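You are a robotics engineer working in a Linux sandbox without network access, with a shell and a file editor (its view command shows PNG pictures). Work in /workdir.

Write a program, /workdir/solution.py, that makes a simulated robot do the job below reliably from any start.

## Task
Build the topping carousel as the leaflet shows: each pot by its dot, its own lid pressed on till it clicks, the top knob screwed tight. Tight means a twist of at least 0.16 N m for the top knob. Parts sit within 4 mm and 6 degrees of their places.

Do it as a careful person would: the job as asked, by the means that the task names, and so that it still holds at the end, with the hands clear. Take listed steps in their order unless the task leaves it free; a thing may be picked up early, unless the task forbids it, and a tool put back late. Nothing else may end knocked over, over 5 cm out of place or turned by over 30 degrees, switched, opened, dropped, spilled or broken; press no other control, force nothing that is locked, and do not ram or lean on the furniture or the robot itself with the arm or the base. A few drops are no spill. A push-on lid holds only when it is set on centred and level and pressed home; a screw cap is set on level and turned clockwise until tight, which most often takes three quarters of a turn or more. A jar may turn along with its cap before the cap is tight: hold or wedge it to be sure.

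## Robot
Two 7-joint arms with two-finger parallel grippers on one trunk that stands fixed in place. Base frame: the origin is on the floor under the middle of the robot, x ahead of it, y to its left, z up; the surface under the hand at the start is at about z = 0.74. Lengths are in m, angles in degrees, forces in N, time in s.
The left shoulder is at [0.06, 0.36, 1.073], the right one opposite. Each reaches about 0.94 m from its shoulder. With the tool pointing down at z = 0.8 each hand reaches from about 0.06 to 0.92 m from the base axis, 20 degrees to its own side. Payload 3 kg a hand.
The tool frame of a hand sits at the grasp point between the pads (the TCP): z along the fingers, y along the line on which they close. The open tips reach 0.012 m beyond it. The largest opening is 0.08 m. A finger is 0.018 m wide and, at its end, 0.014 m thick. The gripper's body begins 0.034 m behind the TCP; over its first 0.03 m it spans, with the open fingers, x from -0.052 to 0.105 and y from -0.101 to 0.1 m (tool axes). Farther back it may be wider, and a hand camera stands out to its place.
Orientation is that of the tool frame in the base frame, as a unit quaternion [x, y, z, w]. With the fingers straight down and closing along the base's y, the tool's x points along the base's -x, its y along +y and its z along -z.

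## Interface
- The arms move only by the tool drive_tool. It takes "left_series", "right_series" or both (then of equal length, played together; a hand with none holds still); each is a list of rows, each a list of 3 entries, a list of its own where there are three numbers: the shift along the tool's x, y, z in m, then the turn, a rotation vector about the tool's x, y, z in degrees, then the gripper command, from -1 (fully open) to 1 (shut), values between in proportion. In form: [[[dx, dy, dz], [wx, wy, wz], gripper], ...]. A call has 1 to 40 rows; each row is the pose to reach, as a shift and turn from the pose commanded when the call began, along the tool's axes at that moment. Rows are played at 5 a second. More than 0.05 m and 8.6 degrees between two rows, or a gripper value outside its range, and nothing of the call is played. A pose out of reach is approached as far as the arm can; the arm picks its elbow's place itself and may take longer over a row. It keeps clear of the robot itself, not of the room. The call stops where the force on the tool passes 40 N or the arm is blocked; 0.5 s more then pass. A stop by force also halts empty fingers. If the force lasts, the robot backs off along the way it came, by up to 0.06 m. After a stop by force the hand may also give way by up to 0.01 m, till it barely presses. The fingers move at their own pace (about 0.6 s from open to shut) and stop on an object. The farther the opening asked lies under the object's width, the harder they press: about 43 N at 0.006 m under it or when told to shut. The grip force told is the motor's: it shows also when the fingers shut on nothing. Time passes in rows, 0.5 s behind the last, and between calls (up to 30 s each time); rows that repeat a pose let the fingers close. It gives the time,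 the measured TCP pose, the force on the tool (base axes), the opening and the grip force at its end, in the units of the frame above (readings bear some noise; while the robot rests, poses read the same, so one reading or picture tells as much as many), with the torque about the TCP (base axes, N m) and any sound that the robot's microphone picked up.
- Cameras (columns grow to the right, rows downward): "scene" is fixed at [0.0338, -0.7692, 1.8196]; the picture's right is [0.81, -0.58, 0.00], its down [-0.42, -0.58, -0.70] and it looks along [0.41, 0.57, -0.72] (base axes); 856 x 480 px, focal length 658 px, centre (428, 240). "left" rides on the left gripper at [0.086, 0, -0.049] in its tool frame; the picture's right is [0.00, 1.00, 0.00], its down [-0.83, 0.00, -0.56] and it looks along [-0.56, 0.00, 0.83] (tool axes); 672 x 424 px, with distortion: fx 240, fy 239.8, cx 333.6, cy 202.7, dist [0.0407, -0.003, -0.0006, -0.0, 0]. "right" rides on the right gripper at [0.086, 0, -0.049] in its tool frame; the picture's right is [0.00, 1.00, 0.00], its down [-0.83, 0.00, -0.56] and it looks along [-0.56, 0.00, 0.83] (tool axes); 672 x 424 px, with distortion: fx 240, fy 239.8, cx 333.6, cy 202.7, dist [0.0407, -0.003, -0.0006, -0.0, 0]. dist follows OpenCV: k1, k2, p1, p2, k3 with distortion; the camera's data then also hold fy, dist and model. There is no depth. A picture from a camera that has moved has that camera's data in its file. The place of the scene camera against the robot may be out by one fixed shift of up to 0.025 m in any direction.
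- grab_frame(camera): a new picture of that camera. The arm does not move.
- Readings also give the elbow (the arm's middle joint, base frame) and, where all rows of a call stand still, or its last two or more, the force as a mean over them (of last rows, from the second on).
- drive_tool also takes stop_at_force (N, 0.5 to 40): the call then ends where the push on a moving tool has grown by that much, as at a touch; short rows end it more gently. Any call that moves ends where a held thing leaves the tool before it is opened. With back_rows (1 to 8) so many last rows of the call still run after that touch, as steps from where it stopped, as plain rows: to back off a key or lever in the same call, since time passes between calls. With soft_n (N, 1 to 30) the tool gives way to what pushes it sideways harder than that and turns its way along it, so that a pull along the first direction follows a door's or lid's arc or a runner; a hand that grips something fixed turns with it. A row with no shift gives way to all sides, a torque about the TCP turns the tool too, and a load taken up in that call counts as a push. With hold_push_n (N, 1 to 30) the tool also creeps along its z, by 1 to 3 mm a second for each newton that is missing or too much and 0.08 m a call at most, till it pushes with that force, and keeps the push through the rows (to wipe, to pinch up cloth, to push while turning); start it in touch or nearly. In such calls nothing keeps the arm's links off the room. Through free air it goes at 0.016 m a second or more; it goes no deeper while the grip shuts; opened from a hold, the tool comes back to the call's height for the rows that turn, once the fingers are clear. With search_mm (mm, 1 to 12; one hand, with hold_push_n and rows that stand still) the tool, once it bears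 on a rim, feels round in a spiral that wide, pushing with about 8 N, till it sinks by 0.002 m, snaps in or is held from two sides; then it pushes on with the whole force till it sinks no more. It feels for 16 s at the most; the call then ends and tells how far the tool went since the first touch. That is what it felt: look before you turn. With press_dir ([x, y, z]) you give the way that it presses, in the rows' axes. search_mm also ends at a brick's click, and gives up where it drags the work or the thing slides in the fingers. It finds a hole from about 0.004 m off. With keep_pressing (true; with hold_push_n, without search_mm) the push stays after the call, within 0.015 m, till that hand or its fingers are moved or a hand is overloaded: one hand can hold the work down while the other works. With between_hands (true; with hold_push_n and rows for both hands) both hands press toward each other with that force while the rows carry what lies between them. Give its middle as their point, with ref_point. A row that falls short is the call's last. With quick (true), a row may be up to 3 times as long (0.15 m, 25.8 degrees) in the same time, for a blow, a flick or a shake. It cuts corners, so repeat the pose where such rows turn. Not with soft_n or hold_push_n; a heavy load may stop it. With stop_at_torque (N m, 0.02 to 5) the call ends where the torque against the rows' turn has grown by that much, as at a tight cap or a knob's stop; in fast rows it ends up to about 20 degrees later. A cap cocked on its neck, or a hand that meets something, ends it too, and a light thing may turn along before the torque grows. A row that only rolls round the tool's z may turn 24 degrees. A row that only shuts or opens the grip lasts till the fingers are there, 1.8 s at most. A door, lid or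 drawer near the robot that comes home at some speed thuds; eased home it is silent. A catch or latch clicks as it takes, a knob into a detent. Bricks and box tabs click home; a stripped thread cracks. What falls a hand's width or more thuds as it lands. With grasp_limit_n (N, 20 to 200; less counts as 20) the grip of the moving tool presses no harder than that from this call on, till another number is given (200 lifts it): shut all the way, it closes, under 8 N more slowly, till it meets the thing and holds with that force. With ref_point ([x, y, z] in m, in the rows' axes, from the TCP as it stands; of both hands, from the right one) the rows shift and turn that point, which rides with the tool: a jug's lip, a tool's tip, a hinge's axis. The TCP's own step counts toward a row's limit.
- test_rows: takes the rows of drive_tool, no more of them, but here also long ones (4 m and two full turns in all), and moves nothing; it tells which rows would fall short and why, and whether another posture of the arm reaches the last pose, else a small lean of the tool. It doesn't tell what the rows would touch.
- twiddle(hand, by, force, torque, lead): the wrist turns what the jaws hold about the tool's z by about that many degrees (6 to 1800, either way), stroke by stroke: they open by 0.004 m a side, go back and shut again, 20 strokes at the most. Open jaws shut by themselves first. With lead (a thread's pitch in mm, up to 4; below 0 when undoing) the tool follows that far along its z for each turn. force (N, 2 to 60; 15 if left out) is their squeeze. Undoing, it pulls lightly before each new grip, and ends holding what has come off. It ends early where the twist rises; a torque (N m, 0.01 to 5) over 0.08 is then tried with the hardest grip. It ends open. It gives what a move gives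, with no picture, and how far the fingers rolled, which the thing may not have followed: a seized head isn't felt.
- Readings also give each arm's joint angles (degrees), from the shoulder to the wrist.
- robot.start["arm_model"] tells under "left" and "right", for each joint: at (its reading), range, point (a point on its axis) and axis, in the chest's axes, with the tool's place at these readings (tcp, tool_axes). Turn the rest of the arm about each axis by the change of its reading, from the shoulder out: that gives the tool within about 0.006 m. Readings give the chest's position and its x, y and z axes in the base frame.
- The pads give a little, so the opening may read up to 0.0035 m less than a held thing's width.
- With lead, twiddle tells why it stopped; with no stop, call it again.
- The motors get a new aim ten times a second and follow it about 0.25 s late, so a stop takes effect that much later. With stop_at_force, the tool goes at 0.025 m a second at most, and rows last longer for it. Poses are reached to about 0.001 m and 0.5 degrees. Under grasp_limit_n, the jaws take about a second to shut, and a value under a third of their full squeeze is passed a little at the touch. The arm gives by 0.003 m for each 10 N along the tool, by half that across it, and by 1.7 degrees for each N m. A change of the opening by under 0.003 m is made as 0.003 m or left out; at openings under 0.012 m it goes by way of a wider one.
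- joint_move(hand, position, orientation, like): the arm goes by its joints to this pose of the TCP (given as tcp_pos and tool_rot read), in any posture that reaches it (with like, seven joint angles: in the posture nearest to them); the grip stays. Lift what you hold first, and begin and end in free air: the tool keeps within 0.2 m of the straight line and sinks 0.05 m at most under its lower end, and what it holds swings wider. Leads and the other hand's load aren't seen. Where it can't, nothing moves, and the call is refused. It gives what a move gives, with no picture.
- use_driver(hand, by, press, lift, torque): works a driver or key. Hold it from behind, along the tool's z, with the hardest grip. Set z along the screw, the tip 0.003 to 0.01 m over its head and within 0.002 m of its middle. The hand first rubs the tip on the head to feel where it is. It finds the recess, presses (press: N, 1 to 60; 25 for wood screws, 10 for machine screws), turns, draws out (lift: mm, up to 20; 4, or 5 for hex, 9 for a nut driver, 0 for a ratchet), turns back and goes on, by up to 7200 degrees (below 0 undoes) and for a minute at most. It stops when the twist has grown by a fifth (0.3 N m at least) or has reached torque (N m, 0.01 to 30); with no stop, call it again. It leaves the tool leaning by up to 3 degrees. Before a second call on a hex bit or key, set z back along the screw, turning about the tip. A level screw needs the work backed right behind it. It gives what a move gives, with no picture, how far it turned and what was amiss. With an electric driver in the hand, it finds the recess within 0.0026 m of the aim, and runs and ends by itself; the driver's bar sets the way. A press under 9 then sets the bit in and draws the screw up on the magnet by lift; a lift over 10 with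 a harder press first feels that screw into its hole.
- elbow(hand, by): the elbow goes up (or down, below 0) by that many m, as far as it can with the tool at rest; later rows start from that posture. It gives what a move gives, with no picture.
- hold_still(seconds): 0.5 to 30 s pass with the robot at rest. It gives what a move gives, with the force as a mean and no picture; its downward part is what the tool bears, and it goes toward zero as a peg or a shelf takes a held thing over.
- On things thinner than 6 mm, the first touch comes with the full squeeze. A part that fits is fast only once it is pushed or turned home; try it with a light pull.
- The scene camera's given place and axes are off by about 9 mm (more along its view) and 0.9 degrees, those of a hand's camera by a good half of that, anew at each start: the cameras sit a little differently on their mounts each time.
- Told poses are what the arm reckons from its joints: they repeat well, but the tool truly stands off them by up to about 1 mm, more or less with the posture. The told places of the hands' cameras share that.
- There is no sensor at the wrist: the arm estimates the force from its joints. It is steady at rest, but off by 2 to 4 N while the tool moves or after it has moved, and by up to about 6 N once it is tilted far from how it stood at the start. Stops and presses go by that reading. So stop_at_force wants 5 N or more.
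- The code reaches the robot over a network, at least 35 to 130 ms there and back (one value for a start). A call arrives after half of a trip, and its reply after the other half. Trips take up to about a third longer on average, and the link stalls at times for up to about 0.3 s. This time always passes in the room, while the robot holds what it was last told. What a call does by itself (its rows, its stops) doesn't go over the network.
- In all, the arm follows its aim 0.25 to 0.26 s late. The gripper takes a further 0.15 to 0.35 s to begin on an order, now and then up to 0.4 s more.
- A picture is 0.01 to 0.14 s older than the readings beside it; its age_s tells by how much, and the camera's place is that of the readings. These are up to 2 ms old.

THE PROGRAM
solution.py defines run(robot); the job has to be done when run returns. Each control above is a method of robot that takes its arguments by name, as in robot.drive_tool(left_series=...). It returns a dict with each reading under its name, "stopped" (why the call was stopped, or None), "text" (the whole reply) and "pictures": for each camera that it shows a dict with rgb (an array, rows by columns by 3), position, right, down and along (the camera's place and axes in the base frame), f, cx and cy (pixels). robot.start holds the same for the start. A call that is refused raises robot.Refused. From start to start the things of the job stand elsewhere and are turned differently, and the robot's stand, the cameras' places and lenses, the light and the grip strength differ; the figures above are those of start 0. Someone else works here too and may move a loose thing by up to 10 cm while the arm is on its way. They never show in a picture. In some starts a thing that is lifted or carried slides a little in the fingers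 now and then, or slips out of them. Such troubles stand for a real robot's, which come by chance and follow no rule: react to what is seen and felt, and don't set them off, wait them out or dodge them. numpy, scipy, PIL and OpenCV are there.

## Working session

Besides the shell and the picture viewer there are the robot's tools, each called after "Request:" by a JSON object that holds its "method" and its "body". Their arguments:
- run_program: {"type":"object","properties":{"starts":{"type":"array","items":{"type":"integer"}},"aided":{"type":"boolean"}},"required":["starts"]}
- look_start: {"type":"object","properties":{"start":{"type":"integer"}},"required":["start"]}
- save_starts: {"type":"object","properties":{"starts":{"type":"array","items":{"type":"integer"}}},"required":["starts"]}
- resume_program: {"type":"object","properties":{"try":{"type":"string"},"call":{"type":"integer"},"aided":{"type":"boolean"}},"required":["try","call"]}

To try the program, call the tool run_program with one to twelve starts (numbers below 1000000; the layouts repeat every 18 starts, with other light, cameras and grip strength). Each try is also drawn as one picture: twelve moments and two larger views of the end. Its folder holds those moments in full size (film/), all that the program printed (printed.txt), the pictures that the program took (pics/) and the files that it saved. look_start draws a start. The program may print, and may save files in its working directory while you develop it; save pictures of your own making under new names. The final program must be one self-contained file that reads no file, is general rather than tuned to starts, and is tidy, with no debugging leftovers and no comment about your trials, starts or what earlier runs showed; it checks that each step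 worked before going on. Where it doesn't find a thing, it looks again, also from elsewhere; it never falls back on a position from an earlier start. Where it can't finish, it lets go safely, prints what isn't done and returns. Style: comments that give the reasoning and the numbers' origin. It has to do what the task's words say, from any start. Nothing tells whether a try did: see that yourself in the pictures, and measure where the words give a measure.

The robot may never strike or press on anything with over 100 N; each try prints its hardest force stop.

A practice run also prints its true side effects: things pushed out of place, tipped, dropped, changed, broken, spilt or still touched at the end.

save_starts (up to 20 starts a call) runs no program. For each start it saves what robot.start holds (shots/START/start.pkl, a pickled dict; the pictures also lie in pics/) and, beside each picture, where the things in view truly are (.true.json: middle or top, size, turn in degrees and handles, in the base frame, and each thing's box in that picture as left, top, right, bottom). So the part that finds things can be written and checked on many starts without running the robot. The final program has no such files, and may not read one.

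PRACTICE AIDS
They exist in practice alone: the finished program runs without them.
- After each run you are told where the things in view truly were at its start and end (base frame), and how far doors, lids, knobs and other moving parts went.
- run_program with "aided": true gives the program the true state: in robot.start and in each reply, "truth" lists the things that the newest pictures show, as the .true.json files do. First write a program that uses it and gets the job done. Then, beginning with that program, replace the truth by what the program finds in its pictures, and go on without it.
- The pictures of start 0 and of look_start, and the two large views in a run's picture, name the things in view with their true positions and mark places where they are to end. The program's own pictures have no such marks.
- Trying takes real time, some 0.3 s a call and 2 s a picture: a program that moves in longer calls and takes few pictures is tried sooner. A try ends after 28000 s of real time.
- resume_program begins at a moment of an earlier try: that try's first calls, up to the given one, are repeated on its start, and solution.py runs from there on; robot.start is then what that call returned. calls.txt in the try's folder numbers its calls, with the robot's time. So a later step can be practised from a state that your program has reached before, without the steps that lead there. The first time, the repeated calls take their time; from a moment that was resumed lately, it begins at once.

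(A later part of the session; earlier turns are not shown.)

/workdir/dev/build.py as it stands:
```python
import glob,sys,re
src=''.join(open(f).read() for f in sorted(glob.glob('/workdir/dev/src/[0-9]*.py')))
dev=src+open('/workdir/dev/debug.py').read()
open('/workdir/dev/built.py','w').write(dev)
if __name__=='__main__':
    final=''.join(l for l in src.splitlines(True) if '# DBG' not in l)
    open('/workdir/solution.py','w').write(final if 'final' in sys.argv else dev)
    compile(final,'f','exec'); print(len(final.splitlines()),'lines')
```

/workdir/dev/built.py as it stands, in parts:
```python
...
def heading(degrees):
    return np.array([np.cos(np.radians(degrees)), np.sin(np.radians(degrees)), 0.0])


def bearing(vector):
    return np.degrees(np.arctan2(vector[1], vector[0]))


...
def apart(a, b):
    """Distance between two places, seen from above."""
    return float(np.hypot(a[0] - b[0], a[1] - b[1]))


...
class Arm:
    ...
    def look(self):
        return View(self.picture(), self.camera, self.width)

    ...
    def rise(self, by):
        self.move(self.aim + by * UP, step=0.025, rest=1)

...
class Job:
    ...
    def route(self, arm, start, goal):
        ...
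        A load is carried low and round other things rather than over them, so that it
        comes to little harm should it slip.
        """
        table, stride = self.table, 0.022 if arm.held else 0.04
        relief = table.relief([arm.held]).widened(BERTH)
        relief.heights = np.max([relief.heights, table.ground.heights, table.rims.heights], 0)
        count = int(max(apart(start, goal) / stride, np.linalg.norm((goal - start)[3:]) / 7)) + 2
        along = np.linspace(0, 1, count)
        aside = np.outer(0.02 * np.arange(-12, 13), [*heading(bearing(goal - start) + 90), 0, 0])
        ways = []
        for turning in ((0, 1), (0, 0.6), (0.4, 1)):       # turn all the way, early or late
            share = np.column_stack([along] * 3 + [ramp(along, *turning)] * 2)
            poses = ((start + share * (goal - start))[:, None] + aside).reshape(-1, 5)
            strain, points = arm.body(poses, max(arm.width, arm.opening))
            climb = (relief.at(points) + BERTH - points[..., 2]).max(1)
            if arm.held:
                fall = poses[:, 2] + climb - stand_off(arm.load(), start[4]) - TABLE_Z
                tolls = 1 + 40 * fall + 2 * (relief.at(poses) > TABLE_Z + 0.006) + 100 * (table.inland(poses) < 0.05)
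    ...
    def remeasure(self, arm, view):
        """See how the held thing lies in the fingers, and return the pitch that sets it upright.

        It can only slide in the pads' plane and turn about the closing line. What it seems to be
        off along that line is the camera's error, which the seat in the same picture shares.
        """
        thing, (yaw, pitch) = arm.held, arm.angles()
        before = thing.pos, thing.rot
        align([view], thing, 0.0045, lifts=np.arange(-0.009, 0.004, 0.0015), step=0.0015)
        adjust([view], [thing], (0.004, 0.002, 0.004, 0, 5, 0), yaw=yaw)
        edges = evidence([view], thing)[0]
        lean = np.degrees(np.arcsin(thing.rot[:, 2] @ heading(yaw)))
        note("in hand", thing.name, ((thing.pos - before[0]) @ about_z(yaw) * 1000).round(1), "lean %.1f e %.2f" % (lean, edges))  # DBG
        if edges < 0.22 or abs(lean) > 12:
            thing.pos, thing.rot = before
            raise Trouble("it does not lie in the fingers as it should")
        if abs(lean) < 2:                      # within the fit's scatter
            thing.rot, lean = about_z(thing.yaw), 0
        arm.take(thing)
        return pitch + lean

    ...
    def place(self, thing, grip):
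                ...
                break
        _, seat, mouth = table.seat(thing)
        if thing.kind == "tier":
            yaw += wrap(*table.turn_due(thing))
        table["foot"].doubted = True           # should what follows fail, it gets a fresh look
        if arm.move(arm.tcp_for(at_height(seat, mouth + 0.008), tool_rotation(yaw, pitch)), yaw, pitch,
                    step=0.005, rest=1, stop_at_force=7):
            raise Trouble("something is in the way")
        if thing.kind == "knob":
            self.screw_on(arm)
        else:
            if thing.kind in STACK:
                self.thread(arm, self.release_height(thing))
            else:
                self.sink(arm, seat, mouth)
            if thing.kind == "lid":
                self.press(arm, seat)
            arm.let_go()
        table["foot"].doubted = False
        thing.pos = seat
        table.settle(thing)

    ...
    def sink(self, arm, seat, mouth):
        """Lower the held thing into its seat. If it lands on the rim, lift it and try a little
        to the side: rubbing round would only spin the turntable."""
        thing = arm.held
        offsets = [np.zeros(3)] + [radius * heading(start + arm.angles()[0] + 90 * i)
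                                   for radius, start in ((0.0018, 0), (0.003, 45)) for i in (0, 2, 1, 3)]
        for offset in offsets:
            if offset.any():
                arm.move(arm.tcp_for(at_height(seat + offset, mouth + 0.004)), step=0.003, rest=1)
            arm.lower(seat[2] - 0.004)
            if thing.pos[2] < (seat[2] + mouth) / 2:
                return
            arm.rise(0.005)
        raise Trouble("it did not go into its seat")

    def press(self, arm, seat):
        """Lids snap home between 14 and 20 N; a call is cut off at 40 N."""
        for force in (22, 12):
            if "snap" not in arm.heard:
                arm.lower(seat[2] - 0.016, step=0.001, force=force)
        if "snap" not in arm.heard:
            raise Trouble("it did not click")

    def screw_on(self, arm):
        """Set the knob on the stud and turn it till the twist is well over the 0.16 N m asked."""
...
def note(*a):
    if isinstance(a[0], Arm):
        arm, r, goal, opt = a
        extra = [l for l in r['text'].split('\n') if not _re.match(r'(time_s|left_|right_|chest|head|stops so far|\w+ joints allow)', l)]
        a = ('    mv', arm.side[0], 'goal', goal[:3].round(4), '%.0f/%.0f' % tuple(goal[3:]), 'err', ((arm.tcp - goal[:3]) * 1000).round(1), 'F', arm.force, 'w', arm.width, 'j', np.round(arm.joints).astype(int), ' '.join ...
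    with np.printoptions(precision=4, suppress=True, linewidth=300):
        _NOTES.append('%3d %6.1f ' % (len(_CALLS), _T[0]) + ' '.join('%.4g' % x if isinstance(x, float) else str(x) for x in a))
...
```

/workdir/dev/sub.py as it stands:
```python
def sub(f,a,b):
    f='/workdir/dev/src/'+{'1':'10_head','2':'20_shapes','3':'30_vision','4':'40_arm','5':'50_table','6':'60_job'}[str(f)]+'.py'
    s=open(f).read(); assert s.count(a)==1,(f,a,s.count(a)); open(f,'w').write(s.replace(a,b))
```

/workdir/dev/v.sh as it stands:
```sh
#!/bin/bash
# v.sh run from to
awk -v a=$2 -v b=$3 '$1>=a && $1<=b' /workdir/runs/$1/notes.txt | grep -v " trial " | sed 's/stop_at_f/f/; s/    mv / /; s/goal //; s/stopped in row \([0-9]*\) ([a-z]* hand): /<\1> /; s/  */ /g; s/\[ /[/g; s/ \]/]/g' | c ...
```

```bash
cd /workdir/dev; python3 - <<'EOF'
from sub import sub
sub(6,"lifts=np.arange(-0.009, 0.004, 0.0015)","lifts=np.arange(-0.018, 0.004, 0.0015)")
sub(6,'''        aside = np.outer(0.02 * np.arange(-12, 13), [*heading(bearing(goal - start) + 90), 0, 0])
''','''        # A short way with a wide turn may need the hand to draw in, rather than to step aside.
        across = bearing(goal - start) + 90 if apart(start, goal) > 0.15 else bearing(goal[:3] - arm.chain.shoulder)
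        aside = np.outer(0.02 * np.arange(-12, 13), [*heading(across), 0, 0])
''')
sub(6,'''        if thing.kind == "knob":
            self.screw_on(arm)
''','''        arm.look(); note("LOW", thing.name)  # DBG
        if thing.kind == "knob":
            self.screw_on(arm)
''')
sub(6,'''                self.press(arm, seat)
''','''                self.press(arm, seat)
            if thing.kind == "tier": arm.look(); note("DOWN", thing.name)  # DBG
''')
sub(6,'''            arm.rise(0.005)
''','''            arm.rise(0.005)
            arm.look(); note("MISSED", thing.name)  # DBG
''')
EOF
python3 build.py; cd ..; dev/v.sh 021_start8 80 112 150 | grep -v "route" | cut -c1-150 | head -50
```

```text
1774 lines
 80 181.3 confirm turntable [0.683 0.3034 0.776] [0.4 0.2 0.] yaw 90.3 tilt 0.0 e 0.72 c 0.93
 80 181.3 dots [4. 0. 0. 0. 0. 0.]
 80 181.3 confirm yellow pot [0.6088 0.2597 0.7792] [0.9 0.3 -1.3] yaw 0.3 tilt 0.3 e 0.72 c 0.91
 80 181.3 SEATED yellow pot [0.9 0.3 -1.3] tilt 0.3 turn 0.0
 80 181.3 ===== purple pot 
 80 181.3 grip purple pot (0.5, 'left', -40.0, 0.0, 0.0, -40.0)
 81 186.0 l [0.6537 0.0884 0.853] -40/0 err [-0.2 0.1 -0.2] F [-1.8 0.5 -0.4] w 0.0662 j [6 36 20 103 -18 44 -4] 
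 82 186.0 confirm purple pot [0.6539 0.0881 0.7434] [0.2 -0.3 -0.6] yaw -0.0 tilt 0.0 e 0.58 c 0.90
 83 188.6 l [0.6539 0.0881 0.809] -40/-0 err [-0.2 -0.2 -0.6] F [0. 0.7 0.5] w 0.0662 j [7 41 19 102 -19 40 -3] f=7 
 84 188.6 confirm purple pot [0.6537 0.0883 0.7438] [-0.2 0.2 -0.2] yaw -0.0 tilt 0.0 e 0.54 c 0.83
 85 190.9 l [0.6537 0.0883 0.778] -40/-0 err [0.2 0.6 -0.4] F [-0.9 1.5 0.6] w 0.0662 j [8 44 17 101 -20 37 -3] f=7 
 86 192.7 l [0.6537 0.0884 0.7779] -40/-0 err [0.1 0.4 -0.3] F [-0.8 1.5 0.8] w 0.0503 j [8 44 17 101 -20 37 -3] 
 87 195.5 l [0.6072 0.3466 0.8586] -40/0 err [-49.5 -173.2 -37.7] F [-0.6 1.7 -0.1] w 0 j [-3 24 22 130 -19 28 -6] <8> the held thing left the tool; t
 87 195.5 TROUBLE purple pot it slipped out of the fingers
 88 196.6 l [0.5577 0.1734 0.8209] -40/-0 err [0. -0.1 -0.2] F [-0.3 1.6 -0.2] w 0.0159 j [-3 24 22 130 -19 28 -6] 
 89 198.6 l [0.5577 0.1734 0.96] -40/-0 err [-0.6 -0.6 -0.2] F [-2.4 2.1 0.1] w 0.0159 j [-8 6 29 129 -4 45 -17] 
 89 198.6 ===== purple pot find
 89 198.6 find purple pot
 90 199.7 l [0.5576 0.1733 0.9659] -40/-0 err [0.2 0.6 0.1] F [-2.9 1.6 -0.3] w 0.0159 j [-8 6 29 129 -4 46 -17] 
 91 203.7 l [0.4995 0.1633 1.0075] 9/-10 err [0.2 -0.1 -0.4] F [-0.5 0.3 0.2] w 0.0795 j [-6 -3 28 130 8 61 27] 
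 93 208.1 l [0.5514 0.2108 1.0118] -81/-15 err [-0. 0.2 0.2] F [-1.5 0.4 -1.4] w 0.0795 j [-6 2 27 124 -16 63 -51] 
 95 212.5 l [0.5954 0.1795 1.0118] -171/-15 err [0.1 -0.5 0.3] F [-2.7 1.2 0.1] w 0.0795 j [-7 2 27 130 -14 36 -140] 
 96 212.5 confirm turntable [0.683 0.303 0.776] [-0. -0.4 -0.] yaw 90.4 tilt 0.0 e 0.75 c 0.98
 96 212.5 dots [15. 0. 0. 0. 0. 0.]
 96 212.5 found purple pot [0.5742 0.1469 0.7393] 5.998e-17 0.3895
 96 212.5 fallen purple pot [0.5742 0.1469 0.7393] [0. 0. 1.] tilt 0 m 0.331
 96 212.5 SEATED purple pot [-33.2 -199.1 -41.2] tilt 0.0 turn 0.0
 96 212.5 ===== purple pot 
 96 212.5 grip purple pot (0.69, 'left', 50.0, 0.0, 0.0, -30.0)
 97 231.2 l [0.5815 0.1581 0.9101] -26/-5 err [0.2 0.5 -0.8] F [-1.9 -0.3 1.1] w 0.0666 j [3 18 19 121 -8 48 1] 
 98 234.5 l [0.5742 0.1469 0.849] 50/0 err [-0.1 0.3 -0.4] F [-1.6 0.4 -1.] w 0.0666 j [16 22 6 126 -4 33 75] 
 99 234.5 confirm purple pot [0.5745 0.1474 0.7398] [0.3 0.4 -0.2] yaw 0.0 tilt 0.0 e 0.42 c 0.62
100 237.2 l [0.5745 0.1474 0.805] 50/-0 err [0.5 -0.1 -0.] F [-0.6 0.7 -0.3] w 0.0666 j [17 28 5 125 -5 28 76] f=7 
101 237.2 confirm purple pot [0.5734 0.1447 0.7404] [-1.1 -2.7 0.4] yaw -0.0 tilt 0.0 e 0.30 c 0.68
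102 239.5 l [0.5734 0.1447 0.7744] 50/-0 err [-0.1 -0.2 0.4] F [-1.2 2.1 0.6] w 0.0666 j [18 32 4 124 -5 25 76] f=7 
103 241.2 l [0.5734 0.1446 0.7745] 50/-0 err [0.2 0.2 0.5] F [-1.4 2.4 2.4] w 0.0518 j [18 32 4 124 -5 24 76] 
104 246.5 l [0.6075 0.3457 0.8596] -30/0 err [-0.3 -0.1 -0.4] F [-3.5 0.3 0.3] w 0.0514 j [-16 20 17 128 -11 33 -21] 
105 246.5 in hand purple pot [3.2 -1.1 -1.2] lean 0.3 e 0.20
105 246.5 TROUBLE purple pot it does not lie in the fingers as it should
106 247.5 l [0.6074 0.3457 0.8599] -30/0 err [-0.1 0. -0.6] F [-3.6 0. 0.2] w 0.0514 j [-16 20 17 128 -11 33 -21] 
107 251.1 l [0.44 0.36 0.7887] -30/0 err [-0.1 -0. 0.2] F [-2.1 -1. 0.8] w 0.0514 j [-16 13 12 158 -17 9 -18] 
108 254.0 l [0.44 0.36 0.7727] -30/0 err [0.1 -0.2 1.6] F [-1.6 1.8 1.8] w 0.0514 j [-13 17 8 157 -20 7 -15] f=6 <11> touch
109 255.6 l [0.44 0.36 0.7743] -30/0 err [0.1 -0.2 0.] F [-1.4 1.8 1.9] w 0.0673 j [-13 17 8 157 -20 7 -15] 
110 256.9 l [0.44 0.36 0.8493] -30/0 err [-0.8 -0.4 -0.1] F [-1.8 1.6 -1.1] w 0.0673 j [-22 0 22 160 0 20 -30] 
111 256.9 confirm purple pot [0.4359 0.3593 0.7395] [-4.2 -0.8 -0.5] yaw -80.2 tilt 0.0 e 0.62 c 0.88
112 258.4 l [0.4399 0.3599 0.8493] -30/0 err [-0.6 -0.3 -0.1] F [-1.8 1.4 -1.1] w 0.0799 j [-22 0 22 160 0 20 -30] 
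```

Request:
{"method": "run_program", "body": {"starts": [0,2,4,6,9,10,11,14], "aided": true}}

```text
start 0: the simulator could not run this start; take another

start 2: the simulator could not run this start; take another

start 4: the simulator could not run this start; take another

start 6: the simulator could not run this start; take another

start 9: the simulator could not run this start; take another

start 10: the simulator could not run this start; take another

start 11: the simulator could not run this start; take another

start 14: the simulator could not run this start; take another
```

```bash
cd /workdir; ls; ls dev dev/src; wc -l dev/src/*; ls -d */ | head -50
```

```text
dev
pics
runs
shots
solution.py
start0
dev:
build.py
built.py
built_v1.py
data.py
debug.py
g1.py
g2.py
g3.py
geo.py
ideal.py
k1.py
kin.py
left0.png
left1.png
lib.py
lids.py
logm.py
m.png
m0.npy
m0r.npy
m2.png
mini.py
mont.py
right0.png
right1.png
s1.py
s2.py
s3.py
scene0.png
scene1.png
src
src_v1
sub.py
survey.py
t1.py
t2.py
t3.py
t4.py
t5.py
t6.py
t7.py
t8.py
table.pkl
v.sh
why.py

dev/src:
10_head.py
20_shapes.py
30_vision.py
40_arm.py
50_table.py
60_job.py
   73 dev/src/10_head.py
  203 dev/src/20_shapes.py
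  385 dev/src/30_vision.py
  204 dev/src/40_arm.py
  325 dev/src/50_table.py
  612 dev/src/60_job.py
 1802 total
dev/
pics/
runs/
shots/
start0/
```

```bash
cd /workdir/dev/src; cat 10_head* 20_shapes* 30_vision*
```

```text
"""Builds the topping carousel of the leaflet.

Order of the leaflet: bearing ring, turntable, six pots, six lids, spacer column,
bottle tier, knob, two bottles.

Everything is found with the hand cameras. Each part has a small model of its edges,
which is fitted to the pictures. The same fit, over views from several sides, tells how
each camera sits on its mount. A part is looked at again just before it is gripped,
in the fingers just before it is set down, and once more after the hand has left it.

Lengths are in m and angles in degrees. The sizes of parts and hand were measured in
hand-camera pictures and by the grip's opening, unless the robot's description gives them.
"""
import collections
import contextlib
import copy
import itertools

import cv2
import numpy as np
from scipy.linalg import block_diag
from scipy.spatial.transform import Rotation

TABLE_Z = 0.74           # given with the robot
TRAY_FLOOR = 0.004       # the trays' floors lie this far above the table
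TRAY_RIM = 0.009         # and their rims this far
UP = np.array([0.0, 0.0, 1.0])


class Trouble(Exception):
    """A step went wrong in a way that a fresh look and another try may mend."""


def about_z(degrees):
    return Rotation.from_euler("z", degrees, degrees=True).as_matrix()


def heading(degrees):
    return np.array([np.cos(np.radians(degrees)), np.sin(np.radians(degrees)), 0.0])


def bearing(vector):
    return np.degrees(np.arctan2(vector[1], vector[0]))


def wrap(degrees, period=360):
    return (degrees + period / 2) % period - period / 2


def apart(a, b):
    """Distance between two places, seen from above."""
    return float(np.hypot(a[0] - b[0], a[1] - b[1]))


def at_height(place, z):
    return np.array([place[0], place[1], z])


def ramp(x, zero, one):
    return np.clip((x - zero) / (one - zero), 0, 1)


def tool_rotation(yaw, pitch):
    """The tool's axes, with the jaws closing along a level line.

    At yaw 0 and pitch 0 the fingers point down and the camera is on the robot's side.
    A pitch above 0 lowers the camera; one below 0 lifts it over the fingertips.
    """
    yaw, pitch = np.broadcast_arrays(yaw, pitch)
    turn = Rotation.from_euler("ZY", np.stack([yaw, -pitch], -1), degrees=True)
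    return turn.as_matrix() @ np.diag([-1.0, 1.0, -1.0])


# ---------------------------------------------------------------------------- the parts

# The turntable's dots, counter-clockwise from its own x axis, as the leaflet draws them.
DOTS = ("orange", "purple", "yellow", "red", "white", "green")
ORDER = ("ring", "turntable",
         *(f"{colour} {kind}" for kind in ("pot", "lid")
           for colour in ("yellow", "purple", "orange", "green", "white", "red")),
         "spacer", "tier", "knob", "green bottle", "red bottle")
WELL_CIRCLE, DOT_CIRCLE = 0.087, 0.047
TIER_WELL = 0.054        # from the tier's bore to either bottle well


def circle(radius, z, x=0.0, y=0.0, start=0.0, sweep=360.0):
    """Points and tangents along a level circle or arc."""
    count = max(4, int(np.clip(radius / 0.0008, 16, 90) * sweep / 360))
    angle = np.radians(start + (np.arange(count) + 0.5) * sweep / count)
    cos, sin = np.cos(angle), np.sin(angle)
    return np.c_[x + radius * cos, y + radius * sin, z + 0 * cos, -sin, cos, 0 * cos]


def hidden(points, eye, cylinders):
    """Which points are hidden from the eye by upright cylinders (x, y, r, low, high)."""
    x, y, radius, low, high = cylinders.T
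    ray = eye - points
    rise = np.where(abs(ray[:, 2:]) < 1e-6, 1e-6, ray[:, 2:])
    ends = (low - points[:, 2:]) / rise, (high - 2e-4 - points[:, 2:]) / rise
    first, last = np.maximum(np.minimum(*ends), 0), np.minimum(np.maximum(*ends), 1)
    dx, dy = x - points[:, :1], y - points[:, 1:2]
    nearest = (dx * ray[:, :1] + dy * ray[:, 1:2]) / ((ray[:, :2] ** 2).sum(1)[:, None] + 1e-12)
    nearest = np.minimum(np.maximum(nearest, first), last)
    miss = np.hypot(dx - nearest * ray[:, :1], dy - nearest * ray[:, 1:2])
    return ((first < last) & (miss < radius - 2e-4)).any(1)


class Shape:
    """A part's form, with the origin in the middle of its underside.

    profile: (radius, height) of its turned body; edges: its sharp edges;
    core: (radius, height) of level discs that show its colour;
    grip: where along its axis it is held, and the opening read then;
    fallen: the same for when it has fallen over.
    """

    def __init__(self, profile, edges, core, grip=None, fallen=None, plates=()):
        self.profile, self.edges, self.core = np.array(profile), np.vstack(edges), core
        self.grip, self.fallen = grip, fallen or grip
        self.walls = np.array([(*a, *b) for a, b in itertools.pairwise(profile)
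                               if b[1] - a[1] > 0.003])
        steps = [(0, 0, r0 + (r1 - r0) * (i + (r1 < r0)) / n,
                  z0 + (z1 - z0) * i / n, z0 + (z1 - z0) * (i + 1) / n)
                 for r0, z0, r1, z1 in self.walls
                 for n in [1 if r0 == r1 else 4] for i in range(n)]
        self.cylinders = np.array(steps + list(plates))
        self.pieces = [np.vstack([circle(radius, z, x, y)[:, :3] for z in (low, high)])
                       for x, y, radius, low, high in self.cylinders]
        self.height = self.profile[-1, 1]
        self.radius = max(np.hypot(*piece[:, :2].T).max() for piece in self.pieces)
        underside = [circle(radius, 0)[:, :3] for radius in np.arange(0.01, profile[0][0], 0.02)]
        self.skin = np.vstack(self.pieces + underside)[::2]

    def outline(self, eye):
        """Points and tangents of the edges and silhouettes that show from this eye."""
        parts = [self.edges]
        distance, azimuth = np.hypot(*eye[:2]), np.arctan2(eye[1], eye[0])
        for r0, z0, r1, z1 in self.walls:
            slope = (r1 - r0) / (z1 - z0)
            cosine = (r0 + slope * (eye[2] - z0)) / max(distance, 1e-6)
            if abs(cosine) < 0.95:
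                along = np.linspace(0.15, 0.85, int(np.clip((z1 - z0) / 0.003, 3, 16)))
                radius, z = r0 + (r1 - r0) * along, z0 + (z1 - z0) * along
                for angle in azimuth + np.arccos(cosine) * np.array([-1, 1]):
                    cos, sin = np.cos(angle), np.sin(angle)
                    parts.append(np.c_[radius * cos, radius * sin, z,
                                       np.tile([slope * cos, slope * sin, 1], (len(z), 1))])
        parts = np.vstack(parts)
        return parts[~hidden(parts[:, :3], eye, self.cylinders)]


def around(radius, size, z):
    return [circle(size, z, *(radius * heading(60 * i))[:2]) for i in range(6)]


BORE = 0.0053
TIER_SIDES = np.array([(x, y, 0.014, 1, 0, 0) for x in np.linspace(-0.05, 0.05, 16)
                       for y in (-0.027, 0.027)])
SHAPES = {
    "foot": Shape([(0.0943, 0), (0.0943, 0.024), (0.005, 0.024), (0.005, 0.166),
                   (0.004, 0.166), (0.004, 0.179)],
                  [circle(0.0943, 0.024)], [(0.085, 0.024)]),
    "ring": Shape([(0.027, 0), (0.027, 0.012)],
                  [circle(0.027, 0), circle(0.027, 0.012), circle(BORE, 0.012)],
                  [(0.023, 0.012)], grip=(0.0148, 0.0517), fallen=(0.006, 0.0525)),
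    "turntable": Shape([(0.12, 0), (0.12, 0.014), (0.017, 0.014), (0.017, 0.04)],
                       [circle(0.12, 0.014), circle(0.017, 0.04), circle(BORE, 0.04),
                        *around(WELL_CIRCLE, 0.0245, 0.014), *around(DOT_CIRCLE, 0.0083, 0.014)],
                       [(0.11, 0.014)], grip=(0.0295, 0.0338)),
    "pot": Shape([(0.0228, 0), (0.0263, 0.0323), (0.0244, 0.0323), (0.0244, 0.043)],
                 [circle(0.0228, 0), circle(0.0263, 0.0323), circle(0.0244, 0.043),
                  circle(0.0218, 0.043)],
                 [(0.019, 0.012), (0.021, 0.04)], grip=(0.034, 0.0502), fallen=(0.03, 0.0502)),
    "lid": Shape([(0.028, 0), (0.028, 0.015)],
                 [circle(0.028, 0), circle(0.0245, 0), circle(0.028, 0.015)],
                 [(0.024, 0.015)], grip=(0.016, 0.054), fallen=(0.0075, 0.055)),
    "spacer": Shape([(0.013, 0), (0.013, 0.06)],
                    [circle(0.013, 0), circle(0.013, 0.06), circle(BORE, 0.06)],
                    [(0.01, 0.01), (0.01, 0.03), (0.01, 0.055)], grip=(0.045, 0.025)),
    "tier": Shape([(0.013, 0.014), (0.013, 0.03)],
                  [circle(0.013, 0.03), circle(BORE, 0.03), TIER_SIDES,
                   circle(0.019, 0.014, TIER_WELL), circle(0.019, 0.014, -TIER_WELL),
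                   circle(0.027, 0.014, 0.053, 0, -90, 180), circle(0.027, 0.014, -0.053, 0, 90, 180)],
                  [(0.024, 0.014)], grip=(0.0285, 0.025),
                  plates=[(x, 0, 0.027, 0, 0.014) for x in np.linspace(-0.053, 0.053, 7)]),
    "knob": Shape([(0.0157, 0), (0.0157, 0.023), (0.0087, 0.0284)],
                  [circle(0.0157, 0), circle(0.0157, 0.023), circle(0.0087, 0.0284)],
                  [(0.012, 0.01), (0.012, 0.023)], grip=(0.016, 0.0313)),
    "bottle": Shape([(0.018, 0), (0.018, 0.054), (0.0088, 0.069), (0.0088, 0.076),
                     (0.0098, 0.076), (0.0098, 0.09)],
                    [circle(0.018, 0), circle(0.018, 0.018), circle(0.018, 0.042),
                     circle(0.0098, 0.09)],
                    [(0.012, 0.008), (0.012, 0.055), (0.007, 0.082)],
                    grip=(0.082, 0.0204), fallen=(0.045, 0.0355)),
}
SPINDLE_TIP = TABLE_Z + SHAPES["foot"].height
# Height above the table of each part that goes on the spindle: the parts below it, added up.
STACK = {"ring": 0.024, "turntable": 0.036, "spacer": 0.076, "tier": 0.136, "knob": 0.166}


def dip(pitch):
    """How much lower a leaning fingertip (0.018 wide, 0.012 long) reaches than an upright one."""
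    lean = np.radians(abs(pitch))
    return 0.009 * np.sin(lean) - 0.012 * (1 - np.cos(lean))


class Thing:
    """One part and what is known of its whereabouts."""

    def __init__(self, kind, colour):
        self.kind, self.colour, self.shape = kind, colour, SHAPES[kind]
        self.name = f"{colour} {kind}" if kind in ("pot", "lid", "bottle") else kind
        self.pos, self.rot = None, np.eye(3)
        self.done = self.doubted = False

    def put(self, pos, rot):
        """The same thing in another pose."""
        other = copy.copy(self)
        other.pos, other.rot = pos, rot
        return other

    @property
    def yaw(self):
        return bearing(self.rot[:, 0])

    @property
    def tilt(self):
        return np.degrees(np.arccos(np.clip(self.rot[2, 2], -1, 1)))

    @property
    def top(self):
        return self.to_base(self.shape.skin)[:, 2].max()

    @property
    def bottom(self):
        return self.to_base(self.shape.skin)[:, 2].min()

    @property
    def width(self):
        return (self.shape.grip if self.tilt < 35 else self.shape.fallen)[1]

    def grip_point(self, yaw, pitch, shallow):
        """Where the TCP goes. A shallow grip (up to 1) draws the hand back, to reach farther or
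        to stay over a tray's rim, but leaves 0.005 m of the thing between the fingertips."""
        point = self.to_base([0, 0, (self.shape.grip if self.tilt < 35 else self.shape.fallen)[0]])
        if self.tilt < 35:
            point[2] += dip(pitch)
        else:
            point[2] = max(point[2], self.bottom + 0.016 + dip(pitch))
        leeway = np.clip(self.top + dip(pitch) - point[2] + 0.007, 0, 0.008 if self.tilt < 35 else 0.004)
        return point - shallow * leeway * tool_rotation(yaw, pitch)[..., 2]

    def to_base(self, points):
        return self.pos + np.asarray(points) @ self.rot.T

    def to_own(self, points):
        return (points - self.pos) @ self.rot

    def outline(self, view, others=()):
        """Edge points and tangents that this view should show, in the base frame."""
        own = self.shape.outline(self.to_own(view.eye))
        points, tangents = self.to_base(own[:, :3]), own[:, 3:] @ self.rot.T
        keep = view.sees(points) & self.in_the_open(points, view, others)
        return points[keep], tangents[keep]

    def in_plain_view(self, view, others):
        whole = self.shape.outline(self.to_own(view.eye))
        return len(self.outline(view, others)[0]) > 0.7 * len(whole)

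    def in_the_open(self, points, view, others):
        shown = np.ones(len(points), bool)
        for other in others:
            if other.name != self.name and apart(other.pos, self.pos) < other.shape.radius + 0.15:
                shown &= ~hidden(other.to_own(points), other.to_own(view.eye), other.shape.cylinders)
        return shown

# ---------------------------------------------------------------------------- the hand

OPEN = 0.08
CLEARANCE = 0.016        # how much wider than a part the fingers open to pass it


def finger_boxes(width):
    """Both fingers as boxes (x, y, z from; x, y, z to): pad, slanted middle and root."""
    one = np.array([(-0.0095, 0, -0.006, 0.0095, 0.0145, 0.012),
                    (-0.0105, 0, -0.014, 0.0105, 0.020, -0.006),
                    (-0.0105, 0.008, -0.034, 0.0105, 0.025, -0.014)])
    one[:, [1, 4]] += width / 2
    return np.vstack([one, one[:, [0, 4, 2, 3, 1, 5]] * [1, -1, 1, 1, -1, 1]])


# Palm, the block opposite the camera, the camera on its stick, and the wrist.
BODY_BOXES = np.array([(-0.032, -0.102, -0.1, 0.032, 0.102, -0.034),
                       (-0.054, -0.045, -0.13, 0.0, 0.045, -0.044),
                       (0.072, -0.026, -0.09, 0.112, 0.026, -0.034),
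                       (0.0, -0.02, -0.115, 0.1, 0.02, -0.08),
                       (-0.05, -0.05, -0.27, 0.05, 0.05, -0.1)])


def corners(box):
    return np.array(list(itertools.product(*box.reshape(2, 3).T)))


def surface(boxes, spacing):
    """Points all over the faces of some boxes."""
    points = []
    for box in boxes:
        lines = [np.linspace(a, b, int((b - a) / spacing) + 2) for a, b in box.reshape(2, 3).T]
        grid = np.stack(np.meshgrid(*lines), -1).reshape(-1, 3)
        points.append(grid[((grid == box[:3]) | (grid == box[3:])).any(1)])
    return np.vstack(points)


# The points lie close enough for the spindle not to slip between them.
BODY = surface(BODY_BOXES, 0.012)
# From the wrist's middle, with y along the sixth joint's axis and z towards the elbow.
FOREARM = surface(np.array([(-0.055, -0.12, -0.04, 0.055, 0.12, 0.2),
                            (-0.06, -0.08, 0.2, 0.06, 0.08, 0.32)]), 0.014)
HALF_BALL = np.array([np.cos(drop) * heading(azimuth) - np.sin(drop) * UP
                      for drop in np.radians([0, 30, 60, 85]) for azimuth in range(0, 360, 30)])


# ---------------------------------------------------------------------------- seeing

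# Hue (degrees), least saturation and least brightness of each colour after white balance.
# The ranges take in both a pot and its filling.
HUES = {"red": (-12, 11, 0.55, 0.2), "orange": (17, 35, 0.66, 0.5),
        "yellow": (41, 58, 0.55, 0.5), "green": (66, 150, 0.35, 0.12),
        "purple": (-105, -24, 0.27, 0.2), "brass": (30, 52, 0.55, 0.25),
        "wood": (27, 42, 0.42, 0.35)}
TABLE_TINT = np.array([1.12, 1.0, 0.82])       # the table's colour when marble shows neutral
< truncated lines 332-388 >
... cv2.convexHull(outline.round().astype(np.int32)), 0)

    def project(self, points):
        local = (points - self.eye) @ self.axes
        depth = np.maximum(local[..., 2], 1e-3)
        x, y = np.clip(local[..., 0] / depth, -3, 3), np.clip(local[..., 1] / depth, -3, 3)
        k1, k2, p1, p2, k3 = self.lens
        r2 = x * x + y * y
        bounded = np.minimum(r2, 4)            # the lens formula folds back far outside the frame
        scale = 1 + bounded * (k1 + bounded * (k2 + bounded * k3))
        return np.stack([x * scale + 2 * p1 * x * y + p2 * (r2 + 2 * x * x),
                         y * scale + 2 * p2 * x * y + p1 * (r2 + 2 * y * y)],
                        -1) * self.focal + self.centre

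    @staticmethod
    def sample(image, pixels, mode=cv2.INTER_LINEAR):
        grid = pixels.reshape(pixels.shape[0], -1, 2).astype(np.float32)
        values = cv2.remap(image, grid, None, mode)
        return values.reshape(pixels.shape[:-1] + image.shape[2:])

    def sees(self, points):
        """Which points lie in the frame and not behind the hand."""
        pixels = self.project(points)
        framed = ((pixels > 4) & (pixels < np.array(self.free.shape[::-1]) - 5)).all(1)
        eye, ray = (self.eye - self.tcp) @ self.tool, (points - self.eye) @ self.tool
        walls = (self.hand.reshape(-1, 2, 3) - eye) / (ray[:, None, None] + 1e-12)
        enters, leaves = walls.min(2).max(2), walls.max(2).min(2)
        return framed & ~((enters < np.minimum(leaves, 1)) & (leaves > 0)).any(1)

    def paint(self, colour):
        """How well each pixel matches a named colour, from 0 to 1."""
        if not self.paints:
            balanced = self.image * self.camera.gain.astype(np.float32)
            hue, saturation, value = cv2.split(cv2.cvtColor(balanced, cv2.COLOR_RGB2HSV))
            # The cameras set their exposure themselves: brightness counts against the picture's.
            self.paints["hsv"] = wrap(hue), saturation, value / np.median(value[::4, ::4])
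        if colour not in self.paints:
            hue, saturation, value = self.paints["hsv"]
            if colour == "black":              # 0.2 to 0.35 on the black parts, 0.3 to 0.45 on a tray
                match = ramp(value, 0.55, 0.2) * ramp(saturation, 0.6, 0.4)
            elif colour == "white":
                match = ramp(saturation, 0.22, 0.13) * ramp(value, 0.6, 0.9)
            else:
                low, high, strong, bright = HUES[colour]
                match = (ramp(hue, low - 6, low) * ramp(hue, high + 6, high)
                         * ramp(saturation, strong - 0.12, strong) * ramp(value, bright / 2, bright))
            self.paints[colour] = match.astype(np.float32)
        return self.paints[colour]

    def normals(self, points, tangents):
        pixels = self.project(points)
        along = self.project(points + 1e-4 * tangents) - pixels
        along /= np.linalg.norm(along, axis=1)[:, None] + 1e-12
        return pixels, along, along[:, ::-1] * [1, -1]

    def find_edges(self, points, tangents, reach):
        """For each model point, how many pixels away the nearest clear edge runs."""
        pixels, along, normal = self.normals(points, tangents)
        steps = np.arange(-reach - 1, reach + 1.01, 0.5)
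        probes = (pixels[:, None, None] + normal[:, None, None] * steps[:, None, None]
                  + along[:, None, None] * np.array([[-1.2], [0], [1.2]]))
        colours = self.sample(self.image, probes, cv2.INTER_CUBIC).mean(2)
        slope = np.linalg.norm(colours[:, 2:] - colours[:, :-2], axis=2)
        before, here, after, steps = slope[:, :-2], slope[:, 1:-1], slope[:, 2:], steps[2:-2]
        merit = np.where((here >= before) & (here >= after), here, 0) * np.exp(-(steps / reach) ** 2)
        best = np.arange(len(points)), merit.argmax(1)
        bend = np.minimum(before[best] - 2 * here[best] + after[best], -1e-6)
        offset = steps[best[1]] + np.clip(0.25 * (before[best] - after[best]) / bend, -0.5, 0.5)
        # The grain of these cameras makes slopes of about 2 grey levels a pixel.
        return offset, normal, ramp(here[best], 2, 7) * (merit[best] > 0)

    def edge_match(self, points, tangents, shifts):
        """How well the picture's edges run along the model's, summed, at each shift."""
        if self.tensor is None:
            soft = cv2.GaussianBlur(self.image, (0, 0), 0.7)
            gx, gy = (cv2.Sobel(soft, cv2.CV_32F, *order, scale=0.125) for order in ((1, 0), (0, 1)))
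            tensor = np.stack([(gx * gx - gy * gy).sum(2), 2 * (gx * gy).sum(2)], -1)
            self.tensor = tensor / ((gx * gx + gy * gy).sum(2) + 5 ** 2)[..., None]
        normal = self.normals(points, tangents)[2]
        doubled = np.c_[normal[:, 0] ** 2 - normal[:, 1] ** 2, 2 * normal.prod(1)]
        return (self.sample(self.tensor, self.project(points + shifts[:, None])) * doubled).sum((1, 2))


def adjust(views, things, slack, others=(), reaches=(4, 2.5, 1.5, 1.5), camera=None, yaw=0):
    """Move things until their outlines lie on the edges of the pictures.

    slack says how far they are expected to be off: along and about x, y and z, with these
    axes turned by yaw. If a camera is named, its seat on the mount is fitted as well.
    """
    spread = np.r_[slack[:3], np.radians(slack[3:])] + 1e-7
    frame = np.kron(np.eye(2), about_z(yaw))
    seat = np.diag([0.008 ** -2] * 3 + [np.radians(1) ** -2] * 3)   # as the description gives it
    stiffness = block_diag(*[frame @ np.diag(spread ** -2) @ frame.T] * len(things),
                           *[seat] * bool(camera))
    moved = np.zeros(len(stiffness))
    for reach in reaches:
        blocks = []
        for view, (index, thing) in itertools.product(views, enumerate(things)):
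            points, tangents = thing.outline(view, others)
            if len(points) < 8:
                continue
            offset, normal, weight = view.find_edges(points, tangents, reach)
            probes = view.project(points[:, None] + 1e-5 * np.vstack([np.zeros(3), np.eye(3)]))
            pull = np.einsum("nij,nj->ni", probes[:, 1:] - probes[:, :1], normal) / 1e-5
            slopes, columns = np.c_[pull, np.cross(points - thing.pos, pull)], 6 * index + np.arange(6)
            if camera:
                slopes = np.c_[slopes, -pull @ view.told_axes,
                               -np.cross(points - view.eye, pull) @ view.axes]
                columns = np.r_[columns, len(moved) - 6 + np.arange(6)]
            blocks.append((columns, slopes, offset, weight))
        step = np.zeros(len(moved))
        for _ in range(6):                     # reweighting lets stray edges drop out
            system, load = stiffness.copy(), -stiffness @ moved
            for columns, slopes, offset, weight in blocks:
                miss = (offset - slopes @ step[columns]) / (0.4 * reach)
                weighted = slopes.T * weight / (1 + miss ** 2) ** 2
                system[np.ix_(columns, columns)] += weighted @ slopes
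                load[columns] += weighted @ offset
            step = np.linalg.solve(system, load)
        moved += step
        for thing, change in zip(things, step.reshape(-1, 6)):
            thing.pos = thing.pos + change[:3]
            thing.rot = Rotation.from_rotvec(change[3:]).as_matrix() @ thing.rot
        if camera:
            camera.shift = camera.shift + step[-6:-3]
            camera.turn = camera.turn @ Rotation.from_rotvec(step[-3:]).as_matrix()
            for view in views:
                view.refresh()


def align(views, thing, span, others=(), turns=(0,), lifts=(0,), step=0.002):
    """Put a thing where, within span, its outline best meets edges, and tell how well it does."""
    line = np.arange(-span, span + 1e-6, step)
    shifts = np.array(list(itertools.product(line, line, lifts)))
    start, best = thing.rot, (-np.inf, np.zeros(3), thing.rot)
    for turn in turns:
        thing.rot = about_z(turn) @ start
        total, count = np.zeros(len(shifts)), 0
        for view in views:
            points, tangents = thing.outline(view, others)
            if len(points) >= 8:
                every = 1 + len(points) // 160
                total += view.edge_match(points[::every], tangents[::every], shifts)
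                count += len(points[::every])
        # Where the pictures can't decide, the present estimate wins.
        score = (total / (count + 10) - 0.03 * np.linalg.norm(shifts, axis=1) / span
                 - 0.001 * abs(turn))
        if score.max() > best[0]:
            best = score.max(), shifts[score.argmax()], thing.rot
    thing.pos, thing.rot = thing.pos + best[1], best[2]
    return best[0]


def evidence(views, thing, others=(), ballast=15):
    """How well a thing's edges and its colour show where it is thought to be (each 0 to 1).

    A few points alone prove nothing, so some more, the ballast, count as missed.
    """
    edges, colours = [0.0, ballast], [0.0, 3.0]
    discs = np.vstack([circle(radius * part, z)[::2, :3] for radius, z in thing.shape.core
                       for part in (0.55, 0.9)])
    for view in views:
        points, tangents = thing.outline(view, others)
        if len(points) >= 8:
            match = view.edge_match(points, tangents, np.zeros((1, 3)))
            edges = np.add(edges, [match[0], len(points)])
        points = thing.to_base(discs)
        points = points[view.sees(points) & thing.in_the_open(points, view, others)]
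        if len(points):
            match = view.sample(view.paint(thing.colour), view.project(points))
            colours = np.add(colours, [match.sum(), len(match)])
    return edges[0] / edges[1], colours[0] / colours[1]


class Floor:
    """Pictures laid onto a grid over the part of the table that the arms can reach."""

    STEP = 0.004

    def __init__(self, views):
        self.views, self.pixels = views, {}
        self.x, self.y = np.meshgrid(np.arange(0.2, 1.06, self.STEP),
                                     np.arange(-0.75, 1.1, self.STEP), indexing="ij")
        self.points = np.stack([self.x, self.y], -1)

    def seen(self, view, image, z):
        """A picture laid onto the level z, and where it has anything to tell."""
        if (view, z) not in self.pixels:
            pixels = view.project(np.stack([self.x, self.y, z + 0 * self.x], -1))
            # Flatter than some 35 degrees, things hide one another too much.
            steep = ramp(np.hypot(self.x - view.eye[0], self.y - view.eye[1]) / (view.eye[2] - z), 1.5, 0.8)
            weight = view.sample(view.free, pixels) * steep
            self.pixels[view, z] = pixels.astype(np.float32), weight.astype(np.float32)
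        pixels, weight = self.pixels[view, z]
        return view.sample(image, pixels), weight

    def mean(self, images, z):
        maps = [self.seen(view, image, z) for view, image in zip(self.views, images)]
        return sum(m * weight for m, weight in maps) / (sum(weight for _, weight in maps) + 0.1)

    def smooth(self, values, radius, half_length=0.0, yaw=0.0):
        """The mean over a disc, or over a bar with round ends."""
        line = np.arange(-int((radius + half_length) / self.STEP), 1) * self.STEP
        x, y = np.meshgrid(*[np.r_[line, -line[-2::-1]]] * 2, indexing="ij")
        along, across = np.tensordot(about_z(-yaw)[:2, :2], [x, y], 1)
        kernel = np.hypot(np.maximum(abs(along) - half_length, 0), across) <= radius
        return cv2.filter2D(values, -1, (kernel / kernel.sum()).astype(np.float32))

    def near(self, place, radius):
        return np.hypot(self.x - place[0], self.y - place[1]) < radius

    def peaks(self, scores, count):
        """The best places, 0.03 m apart, in a stack of score maps, each with its map's number."""
        score, found = np.max(scores, 0), []
        while len(found) < count and score.max() > 0.05:
            best = np.unravel_index(score.argmax(), score.shape)
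            found.append((self.points[best], np.argmax([layer[best] for layer in scores])))
            score[self.near(self.points[best], 0.03)] = 0
        return found

    def standing(self, thing, allowed):
        """Places and yaws where the views show the thing's colour through its whole
        height, and not all round it."""
        paints = [view.paint(thing.colour) for view in self.views]
        cuts = [(radius, self.mean(paints, TABLE_Z + TRAY_FLOOR / 2 + z)) for radius, z in thing.shape.core]
        half_length, yaws = (TIER_WELL, range(0, 180, 15)) if thing.kind == "tier" else (0, [0])
        scores = []
        for yaw in yaws:
            inside = [self.smooth(cut, radius, half_length, yaw) for radius, cut in cuts]
            round_about = self.smooth(cuts[-1][1], cuts[-1][0] + 0.025, half_length, yaw)
            scores.append(allowed * ((np.mean(inside, 0) + np.min(inside, 0)) / 2 - 0.7 * round_about))
        return [(place, yaws[layer]) for place, layer in self.peaks(scores, 8)]

    def blobs(self, thing, others, heights):
        """Places, not far above the given heights, where the views agree on a patch of the
        thing's colour that no other thing accounts for."""
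        paints = [view.paint(thing.colour).copy() for view in self.views]
        for (view, paint), other in itertools.product(zip(self.views, paints), others):
            for piece in other.shape.pieces * (other.colour == thing.colour):
                outline = view.project(other.to_base(piece)).round().astype(np.int32)
                cv2.fillConvexPoly(paint, cv2.convexHull(outline), 0)
        radius, support = 0.8 * thing.shape.core[0][0], cv2.dilate(heights, np.ones((13, 13)))
        levels, scores = np.arange(TABLE_Z + 0.012, SPINDLE_TIP + 0.02, 0.01), []
        for z in levels:
            cut = self.mean(paints, z)
            scores.append((self.smooth(cut, radius) - 0.7 * self.smooth(cut, radius + 0.03))
                          * (z > heights) * (z < support + 0.04))
        return [at_height(place, levels[layer]) for place, layer in self.peaks(scores, 3)]


class Relief:
    """A map of heights in cells of 2 mm, to keep the hands clear of things."""

    STEP, CORNER, SIZE = 0.002, np.array([0.1, -0.9]), (560, 1100)

    def __init__(self, heights):
        self.heights = np.full(self.SIZE, heights, np.float32)

    @classmethod
    def cells(cls, points):
        return np.clip(((points[..., :2] - cls.CORNER) / cls.STEP).round().astype(np.int32),
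                       0, np.subtract(cls.SIZE, 1))

    def at(self, points):
        return self.heights[tuple(np.moveaxis(self.cells(points), -1, 0))]

    def draw(self, points, z):
        """Set the height under a convex body."""
        cv2.fillConvexPoly(self.heights, cv2.convexHull(np.int32(self.cells(points)[:, ::-1])), float(z))

    def widened(self, margin):
        size = 2 * round(margin / self.STEP) + 1
        return Relief(cv2.dilate(self.heights, cv2.getStructuringElement(cv2.MORPH_ELLIPSE, (size, size))))
```

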